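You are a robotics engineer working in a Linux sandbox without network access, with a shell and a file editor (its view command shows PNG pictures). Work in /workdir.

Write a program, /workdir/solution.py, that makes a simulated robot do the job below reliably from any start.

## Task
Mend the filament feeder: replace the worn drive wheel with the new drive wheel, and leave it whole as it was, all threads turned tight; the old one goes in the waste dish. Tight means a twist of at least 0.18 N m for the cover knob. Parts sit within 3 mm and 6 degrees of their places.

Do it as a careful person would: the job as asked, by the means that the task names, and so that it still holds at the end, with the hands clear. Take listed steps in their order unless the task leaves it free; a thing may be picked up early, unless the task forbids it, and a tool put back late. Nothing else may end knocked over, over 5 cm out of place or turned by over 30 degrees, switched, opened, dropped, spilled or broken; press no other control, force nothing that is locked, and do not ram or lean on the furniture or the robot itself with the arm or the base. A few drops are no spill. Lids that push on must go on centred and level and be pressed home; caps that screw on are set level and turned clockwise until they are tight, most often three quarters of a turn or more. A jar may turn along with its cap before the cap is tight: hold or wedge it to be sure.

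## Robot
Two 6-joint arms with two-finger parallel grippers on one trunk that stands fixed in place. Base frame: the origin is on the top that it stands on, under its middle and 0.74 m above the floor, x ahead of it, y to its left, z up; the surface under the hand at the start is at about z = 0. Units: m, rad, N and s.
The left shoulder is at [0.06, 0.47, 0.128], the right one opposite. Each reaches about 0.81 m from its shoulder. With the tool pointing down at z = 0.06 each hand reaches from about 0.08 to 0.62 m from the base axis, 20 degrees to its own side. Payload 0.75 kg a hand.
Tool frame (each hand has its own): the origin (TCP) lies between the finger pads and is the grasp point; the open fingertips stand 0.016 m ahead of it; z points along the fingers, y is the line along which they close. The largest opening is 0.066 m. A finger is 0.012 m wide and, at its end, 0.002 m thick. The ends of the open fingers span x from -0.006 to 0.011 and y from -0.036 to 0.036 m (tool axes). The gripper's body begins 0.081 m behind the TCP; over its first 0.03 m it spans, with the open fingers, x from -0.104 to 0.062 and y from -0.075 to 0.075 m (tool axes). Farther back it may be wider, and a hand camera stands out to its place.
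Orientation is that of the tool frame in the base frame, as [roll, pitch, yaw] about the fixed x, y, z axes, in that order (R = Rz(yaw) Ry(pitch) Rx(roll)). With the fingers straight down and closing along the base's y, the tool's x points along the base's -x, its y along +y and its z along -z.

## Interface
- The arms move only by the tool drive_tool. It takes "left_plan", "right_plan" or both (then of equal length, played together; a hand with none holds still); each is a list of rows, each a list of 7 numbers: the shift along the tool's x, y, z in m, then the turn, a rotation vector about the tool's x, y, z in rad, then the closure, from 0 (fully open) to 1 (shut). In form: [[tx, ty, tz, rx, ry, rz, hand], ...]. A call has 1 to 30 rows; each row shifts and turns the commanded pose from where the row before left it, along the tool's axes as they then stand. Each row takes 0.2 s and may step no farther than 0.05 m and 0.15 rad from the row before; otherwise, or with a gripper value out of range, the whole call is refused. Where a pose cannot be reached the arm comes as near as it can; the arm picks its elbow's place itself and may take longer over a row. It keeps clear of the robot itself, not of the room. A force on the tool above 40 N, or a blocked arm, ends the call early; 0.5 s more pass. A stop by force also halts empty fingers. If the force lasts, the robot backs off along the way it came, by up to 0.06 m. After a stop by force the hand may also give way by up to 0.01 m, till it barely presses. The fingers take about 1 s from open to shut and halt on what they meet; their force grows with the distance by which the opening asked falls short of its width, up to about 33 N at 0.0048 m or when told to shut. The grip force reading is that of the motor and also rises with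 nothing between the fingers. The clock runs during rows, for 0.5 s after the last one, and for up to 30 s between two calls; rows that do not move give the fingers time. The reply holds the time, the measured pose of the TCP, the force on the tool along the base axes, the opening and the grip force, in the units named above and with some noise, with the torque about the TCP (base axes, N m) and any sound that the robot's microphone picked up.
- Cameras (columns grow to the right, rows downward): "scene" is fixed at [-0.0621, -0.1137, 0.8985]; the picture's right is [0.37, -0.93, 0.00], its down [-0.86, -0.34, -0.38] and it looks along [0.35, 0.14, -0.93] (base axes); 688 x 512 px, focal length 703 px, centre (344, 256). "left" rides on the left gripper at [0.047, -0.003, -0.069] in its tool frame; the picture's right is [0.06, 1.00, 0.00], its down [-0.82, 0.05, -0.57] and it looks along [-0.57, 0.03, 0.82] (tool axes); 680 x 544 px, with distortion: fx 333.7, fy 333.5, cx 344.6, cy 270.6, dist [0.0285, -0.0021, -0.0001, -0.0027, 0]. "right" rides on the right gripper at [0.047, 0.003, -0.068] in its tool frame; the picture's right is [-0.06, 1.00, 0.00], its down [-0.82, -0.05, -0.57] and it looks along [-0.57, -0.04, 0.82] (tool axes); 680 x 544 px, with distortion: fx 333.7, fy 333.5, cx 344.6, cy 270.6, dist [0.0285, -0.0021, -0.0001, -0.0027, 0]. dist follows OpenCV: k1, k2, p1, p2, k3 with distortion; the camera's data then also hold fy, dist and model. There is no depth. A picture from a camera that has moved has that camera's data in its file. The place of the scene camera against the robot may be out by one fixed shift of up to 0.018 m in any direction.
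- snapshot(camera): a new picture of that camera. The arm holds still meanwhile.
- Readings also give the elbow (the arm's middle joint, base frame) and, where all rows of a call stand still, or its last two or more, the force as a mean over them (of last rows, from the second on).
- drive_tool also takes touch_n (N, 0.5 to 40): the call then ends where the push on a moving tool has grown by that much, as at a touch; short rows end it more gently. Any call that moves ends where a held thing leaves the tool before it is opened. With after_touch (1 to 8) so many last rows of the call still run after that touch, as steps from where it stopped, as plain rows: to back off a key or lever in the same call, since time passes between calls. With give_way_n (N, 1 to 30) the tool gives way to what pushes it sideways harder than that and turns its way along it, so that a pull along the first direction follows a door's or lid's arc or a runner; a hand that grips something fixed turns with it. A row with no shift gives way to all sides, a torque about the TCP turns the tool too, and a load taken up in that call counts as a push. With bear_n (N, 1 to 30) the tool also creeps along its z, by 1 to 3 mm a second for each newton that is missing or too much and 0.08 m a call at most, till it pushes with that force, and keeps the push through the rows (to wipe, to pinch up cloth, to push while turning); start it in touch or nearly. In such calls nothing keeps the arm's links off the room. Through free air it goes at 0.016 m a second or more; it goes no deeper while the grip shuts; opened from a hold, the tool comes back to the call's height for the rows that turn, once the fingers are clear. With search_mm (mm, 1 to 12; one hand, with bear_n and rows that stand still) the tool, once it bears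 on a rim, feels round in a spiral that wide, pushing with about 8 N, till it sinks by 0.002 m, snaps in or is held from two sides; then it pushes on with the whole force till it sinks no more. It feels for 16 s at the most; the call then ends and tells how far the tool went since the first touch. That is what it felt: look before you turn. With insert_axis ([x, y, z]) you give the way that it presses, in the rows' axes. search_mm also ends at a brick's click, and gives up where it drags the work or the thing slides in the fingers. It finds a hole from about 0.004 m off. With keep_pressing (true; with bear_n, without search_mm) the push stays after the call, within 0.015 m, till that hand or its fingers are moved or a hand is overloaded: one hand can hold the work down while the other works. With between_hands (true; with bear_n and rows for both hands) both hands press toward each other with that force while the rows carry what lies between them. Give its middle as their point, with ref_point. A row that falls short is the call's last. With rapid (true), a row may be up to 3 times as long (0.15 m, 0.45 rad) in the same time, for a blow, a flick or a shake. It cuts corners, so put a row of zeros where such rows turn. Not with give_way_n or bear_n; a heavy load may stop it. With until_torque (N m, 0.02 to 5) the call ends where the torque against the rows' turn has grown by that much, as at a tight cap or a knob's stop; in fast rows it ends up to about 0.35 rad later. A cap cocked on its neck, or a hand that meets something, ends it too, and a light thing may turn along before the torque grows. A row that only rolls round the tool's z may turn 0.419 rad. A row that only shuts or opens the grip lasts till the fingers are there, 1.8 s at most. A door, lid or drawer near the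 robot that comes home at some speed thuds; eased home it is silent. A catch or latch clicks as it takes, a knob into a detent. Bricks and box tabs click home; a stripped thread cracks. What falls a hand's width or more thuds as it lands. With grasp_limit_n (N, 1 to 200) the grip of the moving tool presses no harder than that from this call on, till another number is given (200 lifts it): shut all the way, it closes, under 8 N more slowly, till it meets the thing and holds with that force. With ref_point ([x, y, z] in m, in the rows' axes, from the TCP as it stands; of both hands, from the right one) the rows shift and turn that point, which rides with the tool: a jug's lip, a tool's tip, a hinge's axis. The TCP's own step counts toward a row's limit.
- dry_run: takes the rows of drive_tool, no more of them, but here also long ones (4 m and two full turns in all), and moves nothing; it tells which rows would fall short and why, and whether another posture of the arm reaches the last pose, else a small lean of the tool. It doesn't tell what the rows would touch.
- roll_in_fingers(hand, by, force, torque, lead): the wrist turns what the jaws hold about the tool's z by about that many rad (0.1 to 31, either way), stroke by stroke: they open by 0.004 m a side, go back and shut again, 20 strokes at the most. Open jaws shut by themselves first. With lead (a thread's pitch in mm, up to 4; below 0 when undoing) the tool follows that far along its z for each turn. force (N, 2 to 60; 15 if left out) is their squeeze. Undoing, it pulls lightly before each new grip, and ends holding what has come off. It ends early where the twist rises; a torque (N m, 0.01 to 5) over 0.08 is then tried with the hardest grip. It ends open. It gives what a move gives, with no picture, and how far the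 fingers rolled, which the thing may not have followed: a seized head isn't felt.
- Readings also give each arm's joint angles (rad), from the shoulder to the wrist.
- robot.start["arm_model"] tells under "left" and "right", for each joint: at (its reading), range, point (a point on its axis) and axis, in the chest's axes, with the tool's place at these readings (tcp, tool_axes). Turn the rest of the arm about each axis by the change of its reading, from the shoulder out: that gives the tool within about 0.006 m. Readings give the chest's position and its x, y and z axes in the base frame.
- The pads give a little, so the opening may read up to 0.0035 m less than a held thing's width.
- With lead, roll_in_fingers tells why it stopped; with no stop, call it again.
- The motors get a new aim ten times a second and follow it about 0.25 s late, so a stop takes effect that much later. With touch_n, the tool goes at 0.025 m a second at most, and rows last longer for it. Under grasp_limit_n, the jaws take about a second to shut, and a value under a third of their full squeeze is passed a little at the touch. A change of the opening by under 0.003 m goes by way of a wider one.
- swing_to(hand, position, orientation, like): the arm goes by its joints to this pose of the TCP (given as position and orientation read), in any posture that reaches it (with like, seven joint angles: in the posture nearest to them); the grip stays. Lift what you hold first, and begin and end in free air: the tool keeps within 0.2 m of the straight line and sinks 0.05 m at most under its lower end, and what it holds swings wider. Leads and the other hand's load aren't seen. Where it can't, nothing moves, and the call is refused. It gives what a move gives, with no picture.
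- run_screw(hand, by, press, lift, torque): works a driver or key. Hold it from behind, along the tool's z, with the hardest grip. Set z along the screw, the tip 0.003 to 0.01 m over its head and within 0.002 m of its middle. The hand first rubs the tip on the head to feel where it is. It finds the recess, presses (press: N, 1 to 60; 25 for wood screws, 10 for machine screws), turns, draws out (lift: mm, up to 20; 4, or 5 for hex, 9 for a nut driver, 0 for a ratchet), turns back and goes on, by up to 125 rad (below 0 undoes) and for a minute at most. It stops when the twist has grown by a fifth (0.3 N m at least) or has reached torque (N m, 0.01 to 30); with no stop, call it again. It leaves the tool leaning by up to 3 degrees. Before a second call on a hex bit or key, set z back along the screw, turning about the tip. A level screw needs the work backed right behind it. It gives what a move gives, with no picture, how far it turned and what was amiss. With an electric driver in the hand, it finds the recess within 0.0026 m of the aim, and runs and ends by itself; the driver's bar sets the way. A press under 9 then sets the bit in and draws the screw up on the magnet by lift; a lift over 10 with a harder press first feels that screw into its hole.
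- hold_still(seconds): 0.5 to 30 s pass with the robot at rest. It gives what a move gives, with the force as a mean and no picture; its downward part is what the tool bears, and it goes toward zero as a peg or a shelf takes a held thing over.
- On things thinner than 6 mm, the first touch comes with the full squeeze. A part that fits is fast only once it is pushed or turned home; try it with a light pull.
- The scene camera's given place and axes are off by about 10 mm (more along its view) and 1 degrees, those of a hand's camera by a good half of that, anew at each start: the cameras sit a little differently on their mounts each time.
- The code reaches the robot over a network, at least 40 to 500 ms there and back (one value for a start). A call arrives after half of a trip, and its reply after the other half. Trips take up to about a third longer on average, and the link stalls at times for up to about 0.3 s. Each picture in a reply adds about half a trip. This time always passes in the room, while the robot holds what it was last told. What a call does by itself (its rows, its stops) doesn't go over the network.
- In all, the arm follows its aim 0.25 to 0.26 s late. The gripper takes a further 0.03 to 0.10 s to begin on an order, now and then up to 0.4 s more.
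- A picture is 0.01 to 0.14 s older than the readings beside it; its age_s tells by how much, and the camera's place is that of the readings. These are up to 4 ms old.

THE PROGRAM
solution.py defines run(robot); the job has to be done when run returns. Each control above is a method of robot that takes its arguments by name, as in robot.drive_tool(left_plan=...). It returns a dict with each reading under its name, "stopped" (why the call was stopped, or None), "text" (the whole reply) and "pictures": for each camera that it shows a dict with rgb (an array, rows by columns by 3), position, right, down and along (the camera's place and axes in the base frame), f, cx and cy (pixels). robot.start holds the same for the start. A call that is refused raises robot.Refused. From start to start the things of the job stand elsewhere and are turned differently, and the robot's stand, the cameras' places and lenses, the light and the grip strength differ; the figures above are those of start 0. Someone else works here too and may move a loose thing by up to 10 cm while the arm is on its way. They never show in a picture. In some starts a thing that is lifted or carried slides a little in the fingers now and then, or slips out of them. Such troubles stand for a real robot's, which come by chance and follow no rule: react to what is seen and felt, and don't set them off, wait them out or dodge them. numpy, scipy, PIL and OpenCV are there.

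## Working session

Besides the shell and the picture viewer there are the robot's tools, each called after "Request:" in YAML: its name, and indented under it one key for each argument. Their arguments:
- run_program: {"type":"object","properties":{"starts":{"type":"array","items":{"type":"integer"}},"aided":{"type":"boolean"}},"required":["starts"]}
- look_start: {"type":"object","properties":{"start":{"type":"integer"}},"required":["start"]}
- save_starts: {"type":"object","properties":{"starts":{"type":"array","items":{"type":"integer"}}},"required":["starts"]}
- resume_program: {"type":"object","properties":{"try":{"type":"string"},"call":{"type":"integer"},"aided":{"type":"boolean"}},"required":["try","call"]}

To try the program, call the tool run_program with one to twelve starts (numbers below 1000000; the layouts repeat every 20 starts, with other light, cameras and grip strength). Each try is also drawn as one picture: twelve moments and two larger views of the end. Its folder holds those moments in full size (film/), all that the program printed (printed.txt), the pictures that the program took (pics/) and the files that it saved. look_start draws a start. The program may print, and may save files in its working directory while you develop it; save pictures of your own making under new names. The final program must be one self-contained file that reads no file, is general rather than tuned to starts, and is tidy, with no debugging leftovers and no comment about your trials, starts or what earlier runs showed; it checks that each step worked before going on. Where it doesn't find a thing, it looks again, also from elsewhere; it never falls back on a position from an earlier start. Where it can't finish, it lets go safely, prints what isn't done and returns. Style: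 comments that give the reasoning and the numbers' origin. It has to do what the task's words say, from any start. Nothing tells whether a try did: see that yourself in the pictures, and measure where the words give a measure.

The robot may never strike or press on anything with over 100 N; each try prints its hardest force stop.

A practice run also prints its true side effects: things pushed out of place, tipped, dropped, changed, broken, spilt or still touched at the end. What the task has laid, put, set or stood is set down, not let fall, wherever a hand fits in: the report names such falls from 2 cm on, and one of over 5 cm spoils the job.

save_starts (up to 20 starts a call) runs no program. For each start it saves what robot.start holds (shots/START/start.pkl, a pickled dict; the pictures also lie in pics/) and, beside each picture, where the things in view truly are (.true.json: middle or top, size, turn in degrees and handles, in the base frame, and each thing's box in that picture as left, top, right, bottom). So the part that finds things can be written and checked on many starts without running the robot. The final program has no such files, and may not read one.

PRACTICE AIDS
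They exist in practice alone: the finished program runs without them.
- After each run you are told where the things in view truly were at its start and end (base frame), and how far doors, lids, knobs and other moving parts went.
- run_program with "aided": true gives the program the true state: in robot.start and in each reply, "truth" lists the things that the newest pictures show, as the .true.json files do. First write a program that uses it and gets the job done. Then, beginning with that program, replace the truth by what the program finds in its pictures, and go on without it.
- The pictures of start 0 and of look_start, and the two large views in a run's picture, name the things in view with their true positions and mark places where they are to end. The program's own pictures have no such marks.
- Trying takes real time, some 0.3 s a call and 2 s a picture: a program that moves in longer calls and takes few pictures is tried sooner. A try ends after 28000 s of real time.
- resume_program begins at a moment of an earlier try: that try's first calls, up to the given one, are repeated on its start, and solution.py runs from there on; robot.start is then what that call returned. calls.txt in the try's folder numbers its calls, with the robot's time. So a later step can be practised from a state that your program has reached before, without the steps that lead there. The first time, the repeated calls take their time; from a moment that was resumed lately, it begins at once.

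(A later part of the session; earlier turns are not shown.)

```bash
cd /workdir; cat src/head.py src/a_base.py
```

```text
"""Replace the worn drive wheel of a filament feeder.

The knob is unscrewed, the cover lifted off, the worn wheel put into the waste dish, the new one
slipped onto the shaft, and cover and knob go back on. One arm works at a time.

The arms' readings are out by more than the parts' play, so every approach is guided by the hand
camera: edge models of the feeder and of the held part are fitted to the same picture. The program
keeps track of where each part is and chooses the next step from that, so a part that has been
moved or has slipped out of the fingers is looked for and taken up again.
"""
from contextlib import suppress
from copy import copy
from functools import cache, cached_property
from itertools import product

import cv2
import numpy as np
from scipy.spatial import ConvexHull
from scipy.spatial.transform import Rotation

inv, norm = np.linalg.inv, np.linalg.norm


class Trouble(Exception):
    """A step could not be done."""


# ------------------------------------------------------------------ frames

def frame(rotation=None, position=(0, 0, 0)):
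    T = np.eye(4)
    T[:3, 3] = position
    if rotation is not None:
        T[:3, :3] = rotation
    return T


def shift(x=0.0, y=0.0, z=0.0):
    return frame(None, (x, y, z))


def turn(rotvec):
    return Rotation.from_rotvec(rotvec).as_matrix()


def rotvec(R):
    return Rotation.from_matrix(R).as_rotvec()


def yaw_turn(angle):
    return turn([0, 0, angle])


def twist(x):
    return frame(turn(x[3:]), x[:3])


def apply(T, points):
    return np.asarray(points, float) @ T[:3, :3].T + T[:3, 3]


def wrap(angle):
    return (angle + np.pi) % (2 * np.pi) - np.pi


def standing(position, yaw=0.0):
    return frame(yaw_turn(yaw), position)


def yaw_of(T):
    return np.arctan2(T[1, 0], T[0, 0])


def upright(T, height):
    """The standing pose that agrees with T at this height over its foot."""
    return standing(apply(T, (0, 0, height)) - (0, 0, height), yaw_of(T))


def hanging(position, heading):
    """Tool pose with the fingers straight down and the camera looking toward `heading`."""
    return frame(yaw_turn(heading) @ np.diag([-1.0, 1.0, -1.0]), position)


def heading_of(T):
    return np.arctan2(-T[0, 1], T[1, 1])


def tilt_of(T):
    """The angle between a frame's z axis and the plumb line."""
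    return np.arccos(min(1.0, abs(T[2, 2])))


def dip_of(T):
    """The angle between a frame's z axis and straight down."""
    return np.arccos(np.clip(-T[2, 2], -1, 1))


def tipped(T, R, pivot):
    """A pose, turned by R about a point."""
    return frame(R, pivot - R @ pivot) @ T


def turned(T, angles):
    return [T @ standing((0, 0, 0), angle) for angle in angles]


# ------------------------------------------------------------------ shapes

def line(a, b, step=0.0012, vague=0.0):
    """Rows of points along a straight edge: place, tangent, and by how much light may shift the edge."""
    a, b = np.array(a, float), np.array(b, float)
    n = max(1, round(norm(b - a) / step))
    points = a + ((np.arange(n) + 0.5) / n)[:, None] * (b - a)
    return np.c_[points, np.tile([*(b - a) / norm(b - a), vague], (n, 1))]


class Mark:
    """A closed line on a surface, given by its corners in millimetres."""

    def __init__(self, corners, vague=0.0):
        self.corners = np.asarray(corners) / 1000
        self.edges = np.vstack([line(a, b, vague=vague / 1000)
                                for a, b in zip(self.corners, np.roll(self.corners, 1, 0))])

    def shows(self, eye):
        return self.edges

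    def hides(self, points, eye):
        return np.zeros(len(points), bool)

    def gap_to(self, points):
        return np.inf


class Solid:
    """A convex body, given by its corners in millimetres.

    One that isn't `drawn` only hides things; one without `rims` shows only its rounded sides.
    """

    def __init__(self, *corners, vague=0.0, drawn=True, rims=True):
        self.corners = np.vstack(corners) / 1000
        hull = ConvexHull(self.corners)
        self.planes = np.unique(hull.equations.round(7), axis=0)
        edges, faces = [], []
        for i, (triangle, neighbours) in enumerate(zip(hull.simplices, hull.neighbors)):
            for k, j in enumerate(neighbours):
                if i < j and hull.equations[i, :3] @ hull.equations[j, :3] < 0.9999:
                    edges.append(line(*self.corners[np.delete(triangle, k)], vague=vague / 1000))
                    faces += [hull.equations[[i, j], :3]] * len(edges[-1])
        self.edges, self.faces = np.vstack(edges), np.array(faces)
        self.sharp = (self.faces[:, 0] * self.faces[:, 1]).sum(1) < 0.6
        self.drawn = drawn & (rims | ~self.sharp)

    def shows(self, eye):
        """Its outline, and the sharp edges that face the eye."""
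        facing = np.einsum("nkj,nj->nk", self.faces, eye - self.edges[:, :3]) > 0
        return self.edges[self.drawn & ((facing[:, 0] != facing[:, 1]) | (facing[:, 0] & self.sharp))]

    def hides(self, points, eye):
        """Which points have this body, less a skin of 0.1 mm, between them and the eye."""
        out = points @ self.planes[:, :3].T + self.planes[:, 3] + 0.0001
        gain = self.planes[:, :3] @ eye + self.planes[:, 3] + 0.0001 - out
        cross = -out / np.where(gain == 0, 1e-12, gain)
        return np.where(gain < 0, cross, 0).max(1).clip(0) < np.where(gain >= 0, cross, 1).min(1)

    def gap_to(self, points):
        """How far the nearest of these points lies outside, at the least."""
        return (points @ self.planes[:, :3].T + self.planes[:, 3]).max(-1).min()


def seen_edges(shape, T):
    """The edges of a shape (a list of solids and marks) that a camera sees, T being its pose there."""
    eye = inv(T)[:3, 3]
    edges = np.vstack([piece.shows(eye) for piece in shape])
    return edges[~np.any([piece.hides(edges[:, :3], eye) for piece in shape], axis=0)]


def corners_of(shape):
    return np.vstack([piece.corners for piece in shape])


def ring(x, y, z, radius, n=None):
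    """The corners of a level polygon; with n left out, enough of them to pass for a circle."""
    n = n or int(10 + 2.5 * radius)
    a = np.arange(n) / n * 2 * np.pi
    return np.c_[x + radius * np.cos(a), y + radius * np.sin(a), np.full(n, z)]


def block(xs, ys, zs, **options):
    return Solid([(x, y, z) for x in xs for y in ys for z in zs], **options)


def cylinder(x, y, zs, radius, **options):
    return Solid(*[ring(x, y, z, radius) for z in zs], **options)


# ------------------------------------------------------------------ pictures

SEARCH_BLUR = 2.0   # pixels
# Hues in degrees, once the table is taken for grey; they keep within 15 degrees in any light.
RED, YELLOW, GREEN, TEAL, ANY = 0, 42, 125, 182, None


class View:
    """One picture with its lens model; `pose` is the camera's pose in the base frame."""

    def __init__(self, picture):
        self.img = cv2.GaussianBlur(picture["rgb"].astype(np.float32), (0, 0), 0.8)
        self.focal = np.array([picture["f"], picture.get("fy", picture["f"])], float)
        self.centre = np.array([picture["cx"], picture["cy"]], float)
        self.dist = np.array(picture.get("dist", np.zeros(5)), float)
        axes = np.array([picture["right"], picture["down"], picture["along"]], float).T
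        self.pose = frame(Rotation.from_matrix(axes).as_matrix(), picture["position"])
        self.clear = np.zeros(self.img.shape[:2], np.uint8)     # 1 where nothing is in the way
        self.clear[4:-4, 4:-4] = 1

    @cached_property
    def slopes(self):
        """How clearly the colour changes at each pixel, from 0 to 1, in each of six directions."""
        smooth = cv2.GaussianBlur(self.img, (0, 0), SEARCH_BLUR)
        gx, gy = (cv2.Sobel(smooth, -1, *d, scale=1 / 8) for d in ((1, 0), (0, 1)))
        slopes = np.array([norm(np.cos(a) * gx + np.sin(a) * gy, axis=2) for a in np.arange(6) * np.pi / 6])
        return slopes / (slopes + 4)

    def pixel(self, P):
        """Pixels of points given in the camera's frame."""
        depth = np.maximum(P[..., 2], 0.005)
        x, y = P[..., 0] / depth, P[..., 1] / depth
        k1, k2, p1, p2, k3 = self.dist
        r = np.minimum(x * x + y * y, 4)
        g = 1 + r * (k1 + r * (k2 + r * k3))
        bent = [x * g + 2 * p1 * x * y + p2 * (r + 2 * x * x),
                y * g + p1 * (r + 2 * y * y) + 2 * p2 * x * y]
        return np.stack(bent, -1) * self.focal + self.centre

    def on_level(self, pixels, z):
        """Where these pixels' rays meet the height z."""
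        K = np.array([[self.focal[0], 0, self.centre[0]], [0, self.focal[1], self.centre[1]], [0, 0, 1]])
        flat = cv2.undistortPoints(np.asarray(pixels, float).reshape(-1, 1, 2), K, self.dist).reshape(-1, 2)
        rays = np.c_[flat, np.ones(len(flat))] @ self.pose[:3, :3].T
        return self.pose[:3, 3] + rays * ((z - self.pose[2, 3]) / rays[:, 2])[:, None]

    @cached_property
    def tints(self):
        """Hue, saturation and brightness of each pixel against the table, the palest large surface."""
        top = self.img.max(2)
        pale = top - self.img.min(2) < 0.25 * top
        table = np.median(self.img[pale & (top >= np.median(top[pale]))], axis=0)
        return cv2.split(cv2.cvtColor(self.img / table, cv2.COLOR_RGB2HSV))

    def coloured(self, hue):
        hues, saturation, brightness = self.tints
        tolerance, least = {RED: (11, 0.42), YELLOW: (18, 0.35)}.get(hue, (24, 0.2))
        return (np.abs((hues - hue + 180) % 360 - 180) < tolerance) & (saturation > least) & (brightness > 0.15)

    def silhouette(self, points, margin=0):
        """The pixels within the convex hull of these points, or up to `margin` pixels outside it."""
        hull = cv2.convexHull(self.pixel(apply(inv(self.pose), points)).round().astype(np.int32))
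        inside = cv2.fillConvexPoly(np.zeros_like(self.clear), hull, 1)
        return cv2.dilate(inside, np.ones((2 * margin + 1,) * 2)) > 0

    def block_out(self, points):
        self.clear[self.silhouette(points, 4)] = 0

    def without(self, shape, T, z):
        """This picture less the edges of a shape at the pose T, and less its pieces that reach above z."""
        view, lines, seen = copy(self), np.zeros_like(self.clear), inv(self.pose) @ T
        lines[self.index(self.pixel(apply(seen, seen_edges(shape, seen)[:, :3])))] = 1
        view.clear = self.clear * (cv2.dilate(lines, np.ones((7, 7))) == 0)
        for corners in (apply(T, piece.corners) for piece in shape):
            if corners[:, 2].max() > z:
                view.block_out(corners)
        return view

    def share_of(self, hue, points):
        """How much of what is in sight within the hull of these points has this hue, glare aside."""
        glare = (self.tints[2] > 1) & ~self.coloured(hue)
        inside = self.silhouette(points) & (self.clear > 0) & ~glare
        return self.coloured(hue)[inside].sum() / max(1, inside.sum())

    def index(self, pixels):
        columns, rows = np.moveaxis(pixels.round().astype(int), -1, 0)
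        return rows.clip(0, self.clear.shape[0] - 1), columns.clip(0, self.clear.shape[1] - 1)


def sample(img, pixels):
    return cv2.remap(img, pixels[..., 0].astype(np.float32), pixels[..., 1].astype(np.float32),
                     cv2.INTER_CUBIC, borderMode=cv2.BORDER_REPLICATE)


def edge_pixels(view, T, edges):
    """Pixels of edge points, with the edge's direction and normal in the picture."""
    P = apply(T, edges[:, :3])
    at = view.pixel(P)
    along = view.pixel(P + 1e-4 * edges[:, 3:6] @ T[:3, :3].T) - at
    along /= norm(along, axis=1)[:, None] + 1e-12
    return at, along, np.c_[along[:, 1], -along[:, 0]]


def seek_edges(view, T, edges, reach):
    """For each model point, the nearest clear step in colour within `reach` pixels across the edge."""
    at, along, across = edge_pixels(view, T, edges)
    steps = np.arange(-reach - 1, reach + 1.01, 0.5)
    probes = at[:, None] + steps[None, :, None] * across[:, None]
    profile = sum(sample(view.img, probes + k * along[:, None]) for k in (-1, 0, 1)) / 3
    slope = norm(profile[:, 2:] - profile[:, :-2], axis=2) * view.clear[view.index(probes[:, 1:-1])]
    before, here, after, steps = slope[:, :-2], slope[:, 1:-1], slope[:, 2:], steps[2:-2]
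    peaks = here * ((here >= before) & (here > after) & (before * after > 0))
    # Strength counts only up to a point, so that a glaring edge doesn't draw its faint neighbour to it.
    best = np.arange(len(at)), (peaks / (peaks + 15) * np.exp(-0.5 * (steps / reach) ** 2)).argmax(1)
    vertex = 0.5 * (before[best] - after[best]) / (before[best] - 2 * here[best] + after[best] - 1e-9)
    offset = steps[best[1]] + 0.5 * np.clip(vertex, -1, 1)
    return at + offset[:, None] * across, across, peaks[best]


def fit_edges(view, guess, model, reaches, spread, least=0.5):
    """Refine a guess of a thing's pose in the camera's frame till its edges lie on the picture's.

    model(T) gives the edges in sight; `spread` holds the three shifts and three turns by which
    the guess may be off. Returns the pose and the share of the edges that were found in place.
    A few edges fit anywhere, so the share shrinks where less than the part `least` of them shows.
    """
    T, x, prior = guess, np.zeros(6), 1 / np.array(spread) ** 2
    for reach in reaches:
        edges = model(T)
        shown = view.clear[view.index(view.pixel(apply(T, edges[:, :3])))] > 0
        edges = edges[shown]
        if len(edges) < 30:
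            return T, 0.0
        found, across, strength = seek_edges(view, T, edges, reach)
        seen = strength > 5     # grey levels a pixel; the grain stays below this
        blur = np.hypot(0.5, edges[:, 6] * view.focal[0] / apply(T, edges[:, :3])[:, 2])

        def misfit(x):
            return ((view.pixel(apply(guess @ twist(x), edges[:, :3])) - found) * across).sum(1)

        for k in range(4):
            r = misfit(x)
            J = np.array([(misfit(x + 1e-6 * e) - r) / 1e-6 for e in np.eye(6)]).T
            # Neighbouring points err alike, so ten of them count for one.
            weight = seen / (10 * blur ** 2) / (1 + (r / np.maximum(1.3 * blur, reach / (2 + k))) ** 2) ** 2
            x = x - np.linalg.solve(J.T @ (J * weight[:, None]) + np.diag(prior),
                                    J.T @ (weight * r) + prior * x)
        T = guess @ twist(x)
    return T, np.average(seen & (np.abs(misfit(x)) < 2 * blur), weights=1 / blur) * min(1, shown.mean() / least)


def match(view, guesses, shape, span, spread, least=0.5):
    """Fit a shape that lies up to `span` aside of one of these poses.

    A grid of poses is scored by the picture's slopes across the shape's edges, and the best few
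    are refined. Returns the pose and the share of the edges that were found in place.
    """
    eye, slopes, scored = inv(view.pose), np.where(view.clear, view.slopes, 0.3), []
    for T in eye @ np.array(guesses):
        # Grid steps of two blur widths in the picture leave no edge farther than one from a grid pose.
        middle = apply(T, corners_of(shape)).mean(0)
        step = 2 * SEARCH_BLUR * max(0.05, middle[2], 0.6 * norm(middle)) / view.focal[0]
        side = np.arange(-np.ceil(span / step), np.ceil(span / step) + 1) * step
        offsets = np.stack(np.meshgrid(side, side, [0.0]), -1).reshape(-1, 3) @ eye[:3, :3].T
        edges = seen_edges(shape, T)
        edges = edges[::len(edges) // 300 + 1]
        across = edge_pixels(view, T, edges)[2]
        way = np.round(np.arctan2(across[:, 1], across[:, 0]) / np.pi * 6).astype(int) % 6
        points = apply(T, edges[:, :3])
        score = np.concatenate([slopes[(way, *view.index(view.pixel(points + chunk[:, None])))].mean(1)
                                for chunk in np.array_split(offsets, len(offsets) // 500 + 1)])
        scored += [(score[k], shift(*offsets[k]) @ T) for k in np.argsort(score)[-2:]]
    best = [T for _, T in sorted(scored, key=lambda pair: -pair[0])]
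    starts = ((best[0], (14, 10, 7, 4, 3, 2)), (best[0], (6, 4, 3, 2)), (best[1], (6, 4, 3, 2)),
              (eye @ guesses[0], (4, 3, 2, 2)))
    T, share = best_of(fit_edges(view, T, lambda T: seen_edges(shape, T), reaches, spread, least)
                       for T, reaches in starts)
    return view.pose @ T, share


def best_of(fits):
    return max(fits, key=lambda fit: fit[1], default=(None, 0.0))


def patches(view, hue, z, hidden=False):
    """The patches of one hue, laid out at the height z: (pose, length, width) of each."""
    if hue is ANY:      # no hue to go by: whatever is lighter or darker than what lies round it
        brightness, reach = view.tints[2], int(0.06 * view.focal[0] / (view.pose[2, 3] - z)) | 1
        around = cv2.medianBlur(np.clip(100 * brightness, 1, 255).astype(np.uint8), min(reach, 201)) / 100
        mask = (brightness < 0.78 * around) | (brightness > 1.3 * around)
    else:
        mask = view.coloured(hue)
    mask = cv2.morphologyEx(np.where(hidden, 0, mask * view.clear), cv2.MORPH_OPEN, np.ones((2, 2)))
    mask = cv2.morphologyEx(mask, cv2.MORPH_CLOSE, np.ones((3, 3)))
    found = []
    for outline in cv2.findContours(mask, cv2.RETR_EXTERNAL, cv2.CHAIN_APPROX_SIMPLE)[0]:
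        if cv2.contourArea(outline) >= 12:
            flat = view.on_level(cv2.convexHull(outline), z)[:, :2]
            middle, (length, width), angle = cv2.minAreaRect(flat.astype(np.float32))
            yaw = np.radians(angle) + (np.pi / 2 if width > length else 0)
            found.append((standing((*middle, 0), yaw), max(length, width), min(length, width)))
    return found
```

```bash
cd /workdir; cat src/b_arm.py
```

```text
# ------------------------------------------------------------------ the hands

OPENING = 0.066             # widest opening
TIP = 0.016                 # the fingertips stand this far ahead of the TCP
WRIST = 2.85                # the roll joint ends at 3.05 rad
JOINTS = [0, 1, 3, 4, 5, 6]  # the third of the seven joint readings is a dummy
# By how much (rad) each joint trails its command through friction; measured with small steps.
DEAD_BAND = np.array([0.0025, 0.019, 0.006, 0.002, 0.003, 0.0025])
# Steps (rad) below which a joint is left alone. The wrist's joints move in jerks of 0.006 rad,
# over a millimetre at the fingertips, so fine work lets the hand lean rather than use them.
LEAST_STEP = np.array([0.0005, 0.003, 0.001, 0.006, 0.006, 0.006])
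LEAST_FINE_STEP = np.array([0.0005, 0.003, 0.001, 0.025, 0.025, 0.008])


def finger_edges():
    """Outline of the open fingers' ends in the tool's frame, measured in hand pictures."""
    edges = []
    for side in (-1, 1):
        near, far = np.array([0.00855, side * 0.033, TIP]), np.array([-0.0016, side * 0.033, TIP])
        back = near + [0, side * 0.00125, 0]
        outer, inner = np.array([0.244, side * 0.2885, -1]), np.array([-0.177, 0, -1])
        for a, b, step in ((back + 0.013 * outer, back + 0.002 * outer, 0.0007),
                           (0.85 * near + 0.15 * far, 0.15 * near + 0.85 * far, 0.0006),
                           (far + 0.003 * inner, far + 0.022 * inner, 0.0012)):
            edges.append(line(a, b, step) if side < 0 else line(b, a, step))
    return np.vstack(edges)


def finger_corners(width, side):
    """The corners of a wedge that holds one finger, in the tool's frame."""
    return np.array([(x, side * (width / 2 + y), TIP - back)
                     for back, xs, thick in ((0, (-0.0018, 0.0087), 0.0015), (0.07, (-0.015, 0.027), 0.024))
                     for x in xs for y in (0, thick)])


class Arm:
    """One arm. Its poses are true ones: the readings, corrected by what the camera has shown."""

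    def __init__(self, robot, side):
        self.robot, self.side = robot, side
        model = robot.start["arm_model"][side]
        chest = np.array(robot.start["chest position"])
        self.home = np.array(model["at"])[JOINTS]
        self.pivots = np.array(model["point"])[JOINTS] + chest
        self.axes = np.array(model["axis"])[JOINTS]
        self.axes /= norm(self.axes, axis=1)[:, None]
        self.home_tool = frame(Rotation.from_matrix(np.array(model["tool_axes"]).T).as_matrix(),
                               model["tcp"] + chest)
        self.shoulder, self.wrist = self.pivots[1], apply(inv(self.home_tool), self.pivots[4])
        self.slack = np.zeros(6)      # command minus reading, joint by joint
        self.error = np.zeros(6)      # true minus read pose, in axes that swing with the arm
        self.closure = 0.0
        self.note(robot.start)
        self.stated_mount = inv(self.reading) @ View(robot.start["pictures"][side]).pose
        self.mount = self.stated_mount

    # ---- kinematics

    def forward(self, q):
        """Tool pose and Jacobian at these joint angles."""
        T, axes, pivots = np.eye(4), [], []
        for axis, pivot, angle in zip(self.axes, self.pivots, q - self.home):
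            axes.append(T[:3, :3] @ axis)
            pivots.append(apply(T, pivot))
            R = turn(axis * angle)
            T = T @ frame(R, pivot - R @ pivot)
        T = T @ self.home_tool
        return T, np.c_[np.cross(axes, T[:3, 3] - np.array(pivots)), axes].T

    @staticmethod
    def gap(T, goal):
        return np.r_[goal[:3, 3] - T[:3, 3], rotvec(goal[:3, :3] @ T[:3, :3].T)]

    def inverse(self, goal, q):
        for _ in range(30):
            T, J = self.forward(q)
            gap = self.gap(T, goal)
            if norm(gap) < 1e-6:
                return q
            step = np.linalg.solve(J.T @ J + 1e-6 * np.eye(6), J.T @ gap)
            q = q + step * min(1, 0.3 / norm(step))
        raise Trouble(f"a place is beyond the {self.side} arm's reach")

    def bearing(self, point):
        return np.arctan2(point[1] - self.shoulder[1], point[0] - self.shoulder[0])

    def wrist_at(self, T):
        """About where the wrist's roll joint stands at this pose."""
        return wrap(self.bearing(T[:3, 3]) - heading_of(T))

    def strain(self, T):
        """How much a pose asks of the wrist; over 1 is too much.

        A lean adds to its roll, and one with the fingers pointing back at the shoulder bends it far.
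        """
        outward = T[:3, 2] @ yaw_turn(self.bearing(T[:3, 3]))[:, 0]
        return (abs(self.wrist_at(T)) + tilt_of(T)) / WRIST + max(0, -outward) / 0.7

    def span(self, point):
        return norm(np.asarray(point)[:2] - self.shoulder[:2])

    def overreach(self, T):
        """By how much a pose is too far out. Upper arm and forearm span 0.597 m with the elbow still bent."""
        wrist = apply(self.corrected(T, -1), self.wrist) - self.shoulder
        return max(0.0, norm(wrist[:2]) - np.sqrt(0.597 ** 2 - wrist[2] ** 2))

    def within_reach(self, T, leeway=0.0):
        return shift(*yaw_turn(self.bearing(T[:3, 3])) @ [min(0, leeway - self.overreach(T)), 0, 0]) @ T

    def leant_out(self, T):
        """The fingertips get up to 3 cm farther out if the hand leans."""
        angle = min(0.15, self.overreach(T) / (norm(self.wrist) + TIP))
        return tipped(T, turn(yaw_turn(self.bearing(T[:3, 3])) @ [0, -angle, 0]), apply(T, (0, 0, TIP)))

    def corrected(self, T, sign):
        swing = yaw_turn(self.bearing(T[:3, 3]))
        return frame(turn(sign * swing @ self.error[3:]) @ T[:3, :3], T[:3, 3] + sign * swing @ self.error[:3])

    @property
    def pose(self):
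        return self.corrected(self.reading, 1)

    def level_by(self, T):
        """Learn the readings' error in height and lean from a thing that stands on the table.

        T is the pose of the thing's foot in the camera's frame.
        """
        up = (self.reading @ self.mount @ T)[:3, 2]
        self.error[3:] = np.cross(up, [0, 0, 1]) @ yaw_turn(self.bearing(self.reading[:3, 3]))
        self.error[2] -= (self.camera @ T)[2, 3]

    # ---- talking to the robot

    def note(self, reply):
        self.reply = reply
        R = Rotation.from_euler("xyz", reply[self.side + "_orientation"]).as_matrix()
        self.reading = frame(R, reply[self.side + "_position"])
        self.q = self.inverse(self.reading, np.array(reply[self.side + "_joint angles"])[JOINTS])
        self.width = reply[self.side + "_gripper_width"]
        self.upthrust = reply[self.side + "_force"][2]

    def call(self, control, **arguments):
        """Use one of the robot's controls; tell whether it ran to its end."""
        try:
            self.note(control(**arguments))
        except self.robot.Refused as refusal:
            raise Trouble(f"a move was refused: {refusal}") from refusal
        return not self.reply["stopped"]

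    def drive(self, rows, **options):
        return self.call(self.robot.drive_tool, **{self.side + "_plan": rows}, **options)

    def send(self, commands):
        """Command these joint angles in turn; rows are steps from the last commanded pose."""
        last, rows = self.forward(self.q + self.slack)[0], []
        for command in commands:
            T = self.forward(command)[0]
            step = inv(last) @ T
            x = np.r_[step[:3, 3], rotvec(step[:3, :3])]
            n = int(max(norm(x[:3]) / 0.045, norm(x[3:]) / 0.14)) + 1
            rows += [[*map(float, x / n), self.closure]] * n
            last = T
        rows.append([0.0] * 6 + [self.closure])
        for first in range(0, len(rows), 30):
            if not self.drive(rows[first:first + 30]):
                self.slack = np.zeros(6)
                raise Trouble(f"the {self.side} arm stopped: {self.reply['stopped']}")
        self.slack = commands[-1] - self.q

    def between(self, start, goal, step=0.025):
        """Poses on the straight way, drawn in where a lean would put them out of reach.

        The wrist has no half turn to spare, so it may go the long way round.
        """
        yaw = np.diff([self.bearing(T[:3, 3]) - self.wrist_at(T) for T in (start, goal)])[0]
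        way, lean = goal[:3, 3] - start[:3, 3], rotvec(yaw_turn(-yaw) @ goal[:3, :3] @ start[:3, :3].T)
        n = int(max(norm(way) / step, (abs(yaw) + norm(lean)) / 0.12)) + 1
        poses = [frame(yaw_turn(share * yaw) @ turn(share * lean) @ start[:3, :3], start[:3, 3] + share * way)
                 for share in np.arange(1, n + 1) / n]
        return [self.within_reach(T, max(self.overreach(start), self.overreach(goal))) for T in poses]

    def move(self, goal, step=0.025, least=LEAST_STEP, touching=False):
        """Go straight to a true pose, each joint being led by its dead band."""
        poses = [self.corrected(T, -1) for T in self.between(self.pose, self.leant_out(goal), step)]
        before, q, commands = self.q, self.q, []
        for T in poses:
            change = self.inverse(T, q) - q
            if len(poses) == 1:
                change = self.clean_step(change, least)
            lead = np.sign(change) * (np.abs(change) * len(poses) > 0.0005)
            q = q + change
            commands.append(q + lead * DEAD_BAND)
        self.send(commands)
        # In free air a joint trails by its dead band at the most, and by just that if it slid.
        # Counting so makes the next command reach farther for a joint that fell short.
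        if not touching:
            slid = lead * (self.q - before) > 0.004
            self.slack = np.where(slid, lead * DEAD_BAND, self.slack.clip(-DEAD_BAND, DEAD_BAND))

    def clean_step(self, change, least):
        """Let the other joints make up for steps too small to take, favouring the fingertips' sideways place."""
        T, J = self.forward(self.q)
        J[:3] += np.cross(J[3:].T, TIP * T[:3, 2]).T
        weighted = J / np.array([0.3, 0.3, 1, 10, 10, 10])[:, None]
        wanted, free = weighted @ change, np.ones(6, bool)
        while np.any(small := free & (np.abs(change) < least)):
            free[3 + np.flatnonzero(small[3:]) if small[3:].any() else small] = False    # the wrist's first
            change = np.zeros(6)
            if free.any():
                change[free] = np.linalg.lstsq(weighted[:, free], wanted, rcond=None)[0]
        return change

    def lower(self, depth, step=0.0025):
        """Go straight down by up to `depth`, and tell whether something stopped the tool.

        Far out the arm is soft and a touch shows as a stall. Near the shoulder it is stiff and
        the force tells sooner: friction alone stays under 6 N in such steps.
        """
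        top, down, sunk = self.pose, 0.0, 0.0
        while sunk < depth:
            down, before = max(down, sunk) + step, sunk
            self.move(shift(z=-down) @ top, least=LEAST_FINE_STEP, touching=True)
            sunk = top[2, 3] - self.pose[2, 3]
            if sunk - before < step / 2 and self.upthrust > 12 or sunk - before < step / 3 and down - sunk > 0.005:
                return True
        return False

    def press(self, share):
        """Push down with this share of some 15 N, for which the aim lies 8 mm and the dead bands lower.

        Far out the shoulder rises on the way down, so the joints are led by their levers, not by their steps.
        """
        step = self.inverse(shift(z=-0.008) @ self.reading, self.q) - self.q
        levers = self.forward(self.q)[1][2]
        self.send([self.q + share * (step - DEAD_BAND * np.sign(levers) * (np.abs(levers) > 0.1))])

    def bear(self, **options):
        """Press down with 8 N for a few seconds, and tell how far the tool sank."""
        top = self.pose[2, 3]
        ran_out = self.drive([[0.0] * 6 + [self.closure]] * 10, bear_n=8, **options)
        self.slack = np.zeros(6)
        if ran_out:     # only a stop takes the push back; left in the command, it makes the hand jump on letting go
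            position, orientation, like = (self.reply[f"{self.side}_{reading}"]
                                           for reading in ("position", "orientation", "joint angles"))
            self.call(self.robot.swing_to, hand=self.side, position=position, orientation=orientation, like=like)
        return top - self.pose[2, 3]

    def settle(self, goal):
        """Correct the pose by the readings, as far as the joints' stiction allows.

        The height comes last: far out, a step toward the shoulder may upset it by three times as much.
        """
        for _ in range(3):
            gap = self.gap(self.pose, goal)
            if norm(gap[:2]) > 0.0012 or norm(gap[3:]) > 0.04:
                self.move(goal)
        for _ in range(3):
            if abs(rise := goal[2, 3] - self.pose[2, 3]) > 0.0025:
                self.move(shift(z=rise) @ self.pose)

    def grip(self, opening):
        """Set the fingers to this opening; 0 shuts them on whatever they meet."""
        self.closure = float(np.clip(1 - opening / OPENING, 0, 1))
        command = self.q + self.slack
        self.drive([[0.0] * 6 + [self.closure]] * 2)
        self.slack = command - self.q
        return self.width

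    def release(self, opening):
        """Open, and stop pushing at the same time: else the hand would sink, or lift what it still holds."""
        self.closure = float(np.clip(1 - opening / OPENING, 0, 1))
        self.send([self.q])

    def roll(self, angle, pace=0.4, **options):
        """Turn the wrist alone; a positive angle is clockwise seen from above."""
        n = int(abs(angle) / pace) + 1
        command = self.q + self.slack
        rows = [[0.0] * 5 + [float(angle / n), self.closure]] * n + [[0.0] * 6 + [self.closure]]
        done = self.drive(rows, **options)
        self.slack = (command - self.q) * done
        self.slack[5] = 0
        return done

    def look(self):
        view = View(self.robot.snapshot(camera=self.side)["pictures"][self.side])
        view.pose = self.camera
        return view

    @property
    def camera(self):
        return self.pose @ self.mount

    def find_mount(self):
        """The camera sits some millimetres off its stated place: measure it on the open fingers.

        Returns its pose in the tool's frame, and the share of the fingers' edges that were found.
        """
        view, edges = self.look(), finger_edges()
        shade = np.log(view.img.mean(2) + 8)
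        T = inv(self.stated_mount)
        across = edge_pixels(view, T, edges)[2]
        side, depth = np.arange(-0.018, 0.0181, 0.001), np.arange(-0.022, 0.0221, 0.002)
        offsets = np.stack(np.meshgrid(side, side, depth), -1).reshape(-1, 3)
        best = []
        for chunk in np.array_split(offsets, 4):
            at = view.pixel(apply(T, edges[:, :3])[None] + chunk[:, None])
            best.append(np.clip(sample(shade, at + 4 * across) - sample(shade, at - 4 * across), -0.6, 0.6).mean(1))
        T = frame(None, offsets[np.concatenate(best).argmax()]) @ T
        T, share = fit_edges(view, T, lambda T: edges, (6, 4, 2), [0.02] * 3 + [0.003] * 3)
        return inv(T), share
```

```bash
cd /workdir; cat src/c_things.py
```

```text
# ------------------------------------------------------------------ the things

# All sizes are in millimetres and were measured in hand-camera pictures. A thing's frame lies at
# its foot; the feeder's lies under the shaft, with x along the filament's way.
PIN, STUD = (33.5, 10.5), (0, -20.4)


def peg(x, y, zs, radius, tip):
    """A pin whose last two millimetres taper to the radius `tip`."""
    top = ring(x, y, zs[1], tip, 14)
    return [Solid(ring(x, y, zs[0], radius), ring(x, y, zs[1] - 2, radius), top), Mark(top)]


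def feeder_shape():
    shape = [Mark([(-53.8, -44.1, 12.9), (53.8, -44.1, 12.9), (53.8, 44.1, 12.9), (-53.8, 44.1, 12.9)], vague=0.7),
             block((-30, 30), (-21, 21), (12.9, 51.7), drawn=False),                    # the motor
             Solid(*[ring(x, y, z, 4, 16) for x in (-36, 36) for y in (-22.8, 24.6) for z in (51.7, 59.6)], vague=0.2),
             cylinder(0, 18.8, (62.7, 70.35), 7.2), Mark(ring(0, 18.8, 70.35, 3.05)),   # the idler
             cylinder(*STUD, (59.6, 78), 4.7), *peg(*STUD, (78, 99.5), 2.87, 2.05),
             *peg(0, 0, (59.6, 77), 2.45, 1.6)]                                         # the shaft
    for end in (-1, 1):     # guide block, pin, brass fitting, blue collar and the plate's screw
        shape += [block((end * 28.4, end * 38.9), (1.2, 19.6), (59.6, 78), vague=0.15),
                  *peg(end * PIN[0], PIN[1], (78, 88.2), 2.5, 1.5),
                  Solid(*[ring(66.8, 10.4, end * x, 4.47, 6)[:, ::-1] for x in (38.9, 48.6)]),
                  Solid(*[ring(66.8, 10.4, end * x, 3.65)[:, ::-1] for x in (48.6, 51)]),
                  Mark(ring(end * 42, 0, 12.9, 4.15), vague=0.3)]
    return shape


def wheel_shape(radius, z=0.0):
    """A wheel's teeth are too fine to follow: it passes for a cylinder of their mean radius."""
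    return [cylinder(0, 0, (z, z + 14.8), radius, vague=0.25), Mark(ring(0, 0, z + 14.8, 2.7))]


def cover_shape(z=0.0):
    holes = ((0, 0, 6.5), (*PIN, 3.1), (-PIN[0], PIN[1], 3.1), (*STUD, 3.4))
    return [block((-40, 40), (-26.9, 25.1), (z, z + 8))] + [Mark(ring(x, y, z + 8, r)) for x, y, r in holes]


def knob_shape():
    angles = np.radians(36 * np.arange(10)[:, None] + [-11.2, -7.7, 7.7, 11.2]).ravel()
    lobes = np.tile([12.0, 13.53, 13.53, 12.0], 10)[:, None] * np.c_[np.cos(angles), np.sin(angles)]
    foot, skirt, top = (np.c_[lobes, np.full(40, z)] for z in (0, 0.3, 13.3))
    return [Mark(foot), Mark(top), Solid(skirt, top, rims=False), Mark(ring(0, 0, 13.3, 3.3))]


def dish_shape(height):
    return [Mark([(x, y, height) for x, y in ((-60, -50), (60, -50), (60, 50), (-60, 50))])]


def pole_shape():
    return [Mark(ring(0, 0, z, 60 if z < 50 else 24, 12)) for z in range(0, 500, 25)]


class Thing:
    """Something on the table. `pose` is that of its foot, as last seen."""

    def __init__(self, name, shape, size, hues=()):
        self.name, self.shape, self.size, self.hues = name, shape, np.array(size) / 1000, hues
        self.outlines = self.size[None, :2]     # length and width from above, for each way it may lie
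        self.pose = None

    def candidates(self, view, z=0.0, tolerance=1.0, hidden=False):
        """Poses of the patches that have its colour and size, for a foot at the height z.

        Those of just the right size come first, and among them the nearest to its last place.
        """
        last, found = np.zeros(2) if self.pose is None else self.pose[:2, 3], []
        for rank, hue in enumerate(self.hues):
            for pose, *sides in patches(view, hue, z + 0.6 * self.size[2], hidden):
                excess = sides - self.outlines
                excess[:, 0] -= excess[:, 0].clip(0, self.size[2])      # seen aslant, its height adds to its length
                misfit = np.abs(excess).max(1).min() / (0.0035 + 0.06 * self.size[1])
                if misfit < tolerance:
                    found.append(((rank, misfit > 1, norm(pose[:2, 3] - last)), shift(z=z) @ pose))
        return [pose for _, pose in sorted(found, key=lambda pair: pair[0])]

    def gap_to(self, points):
        """How far these points lie outside its outline, seen from above."""
        return norm(np.maximum(np.abs(apply(inv(self.pose), points)[..., :2]) - self.size[:2] / 2, 0), axis=-1)


class Part(Thing):
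    """A part of the feeder.

    seat: its foot in the feeder's frame; free: the height from which it is clear of its pegs;
    holes: where those go through it; pinch: where the fingertips take it; lead: how far the hand
    stands off that place toward its camera; width: the opening read when it is held; opening:
    the one to come down round it with; turns: those at which it looks different; grips: the
    hand's headings, against the part, at which the pads lie well on it; headings: those, against
    the feeder, at which the fingers have room on its seat.
    """

    def __init__(self, name, shape, size, hues, place, *,
                 seat, free, holes, pinch, lead=0, width, opening, turns, grips, headings):
        super().__init__(name, shape, size, hues)
        self.place = place
        self.seat, self.pinch, self.holes = (np.array(points) / 1000 for points in (seat, pinch, holes))
        self.free, self.lead, self.width, self.opening = np.array([free, lead, width, opening]) / 1000
        self.turns, self.grips, self.headings = (np.radians(angles) for angles in (turns, grips, headings))
        self.middle = np.array([*self.pinch[:2], self.size[2] / 2])
        self.outlines = np.array([self.size[:2], self.size[::2]])

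    def flipped(self, T):
        """Each part looks the same upside down: the other pose that its picture allows."""
        return T @ frame(turn([0, np.pi, 0]), (0, 0, self.size[2]))

    def facing_up(self, T):
        return T if T[2, 2] > 0 else self.flipped(T)

    def postures(self, T):
        """Poses in which it leans, or lies on its side, where it would stand at T."""
        poses = []
        for tilt, ways in ((0.45, 8), (0.95, 8), (np.pi / 2, 16)):
            rise = self.size[1] / 2 * np.sin(tilt) + self.size[2] / 2 * (np.cos(tilt) - 1)
            for way in np.arange(8) / ways * 2 * np.pi:
                lean = turn(yaw_turn(way) @ [tilt, 0, 0])
                poses += [shift(z=rise) @ tipped(pose, lean, apply(T, self.middle)) for pose in turned(T, self.turns)]
        return poses

    def grasp(self, pose, heading, lean=0.0):
        """The tool's pose that pinches it: as straight down as the closing line allows, then leant about that."""
        across = pose[:3, :3] @ hanging((0, 0, 0), heading)[:3, 1]
        ahead = np.cross(across, [0, 0, -1])
        ahead /= norm(ahead) + 1e-9
        R = np.c_[ahead, across, np.cross(ahead, across)] @ turn([0, lean, 0])
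        # A leaning finger reaches lower by its corner, 6 mm off its middle line.
        middle = apply(pose, self.middle) + [0, 0, 0.006 * abs(np.sin(lean))]
        return frame(R, middle) @ shift(self.lead, 0, self.middle[2] - self.pinch[2] - TIP)
```

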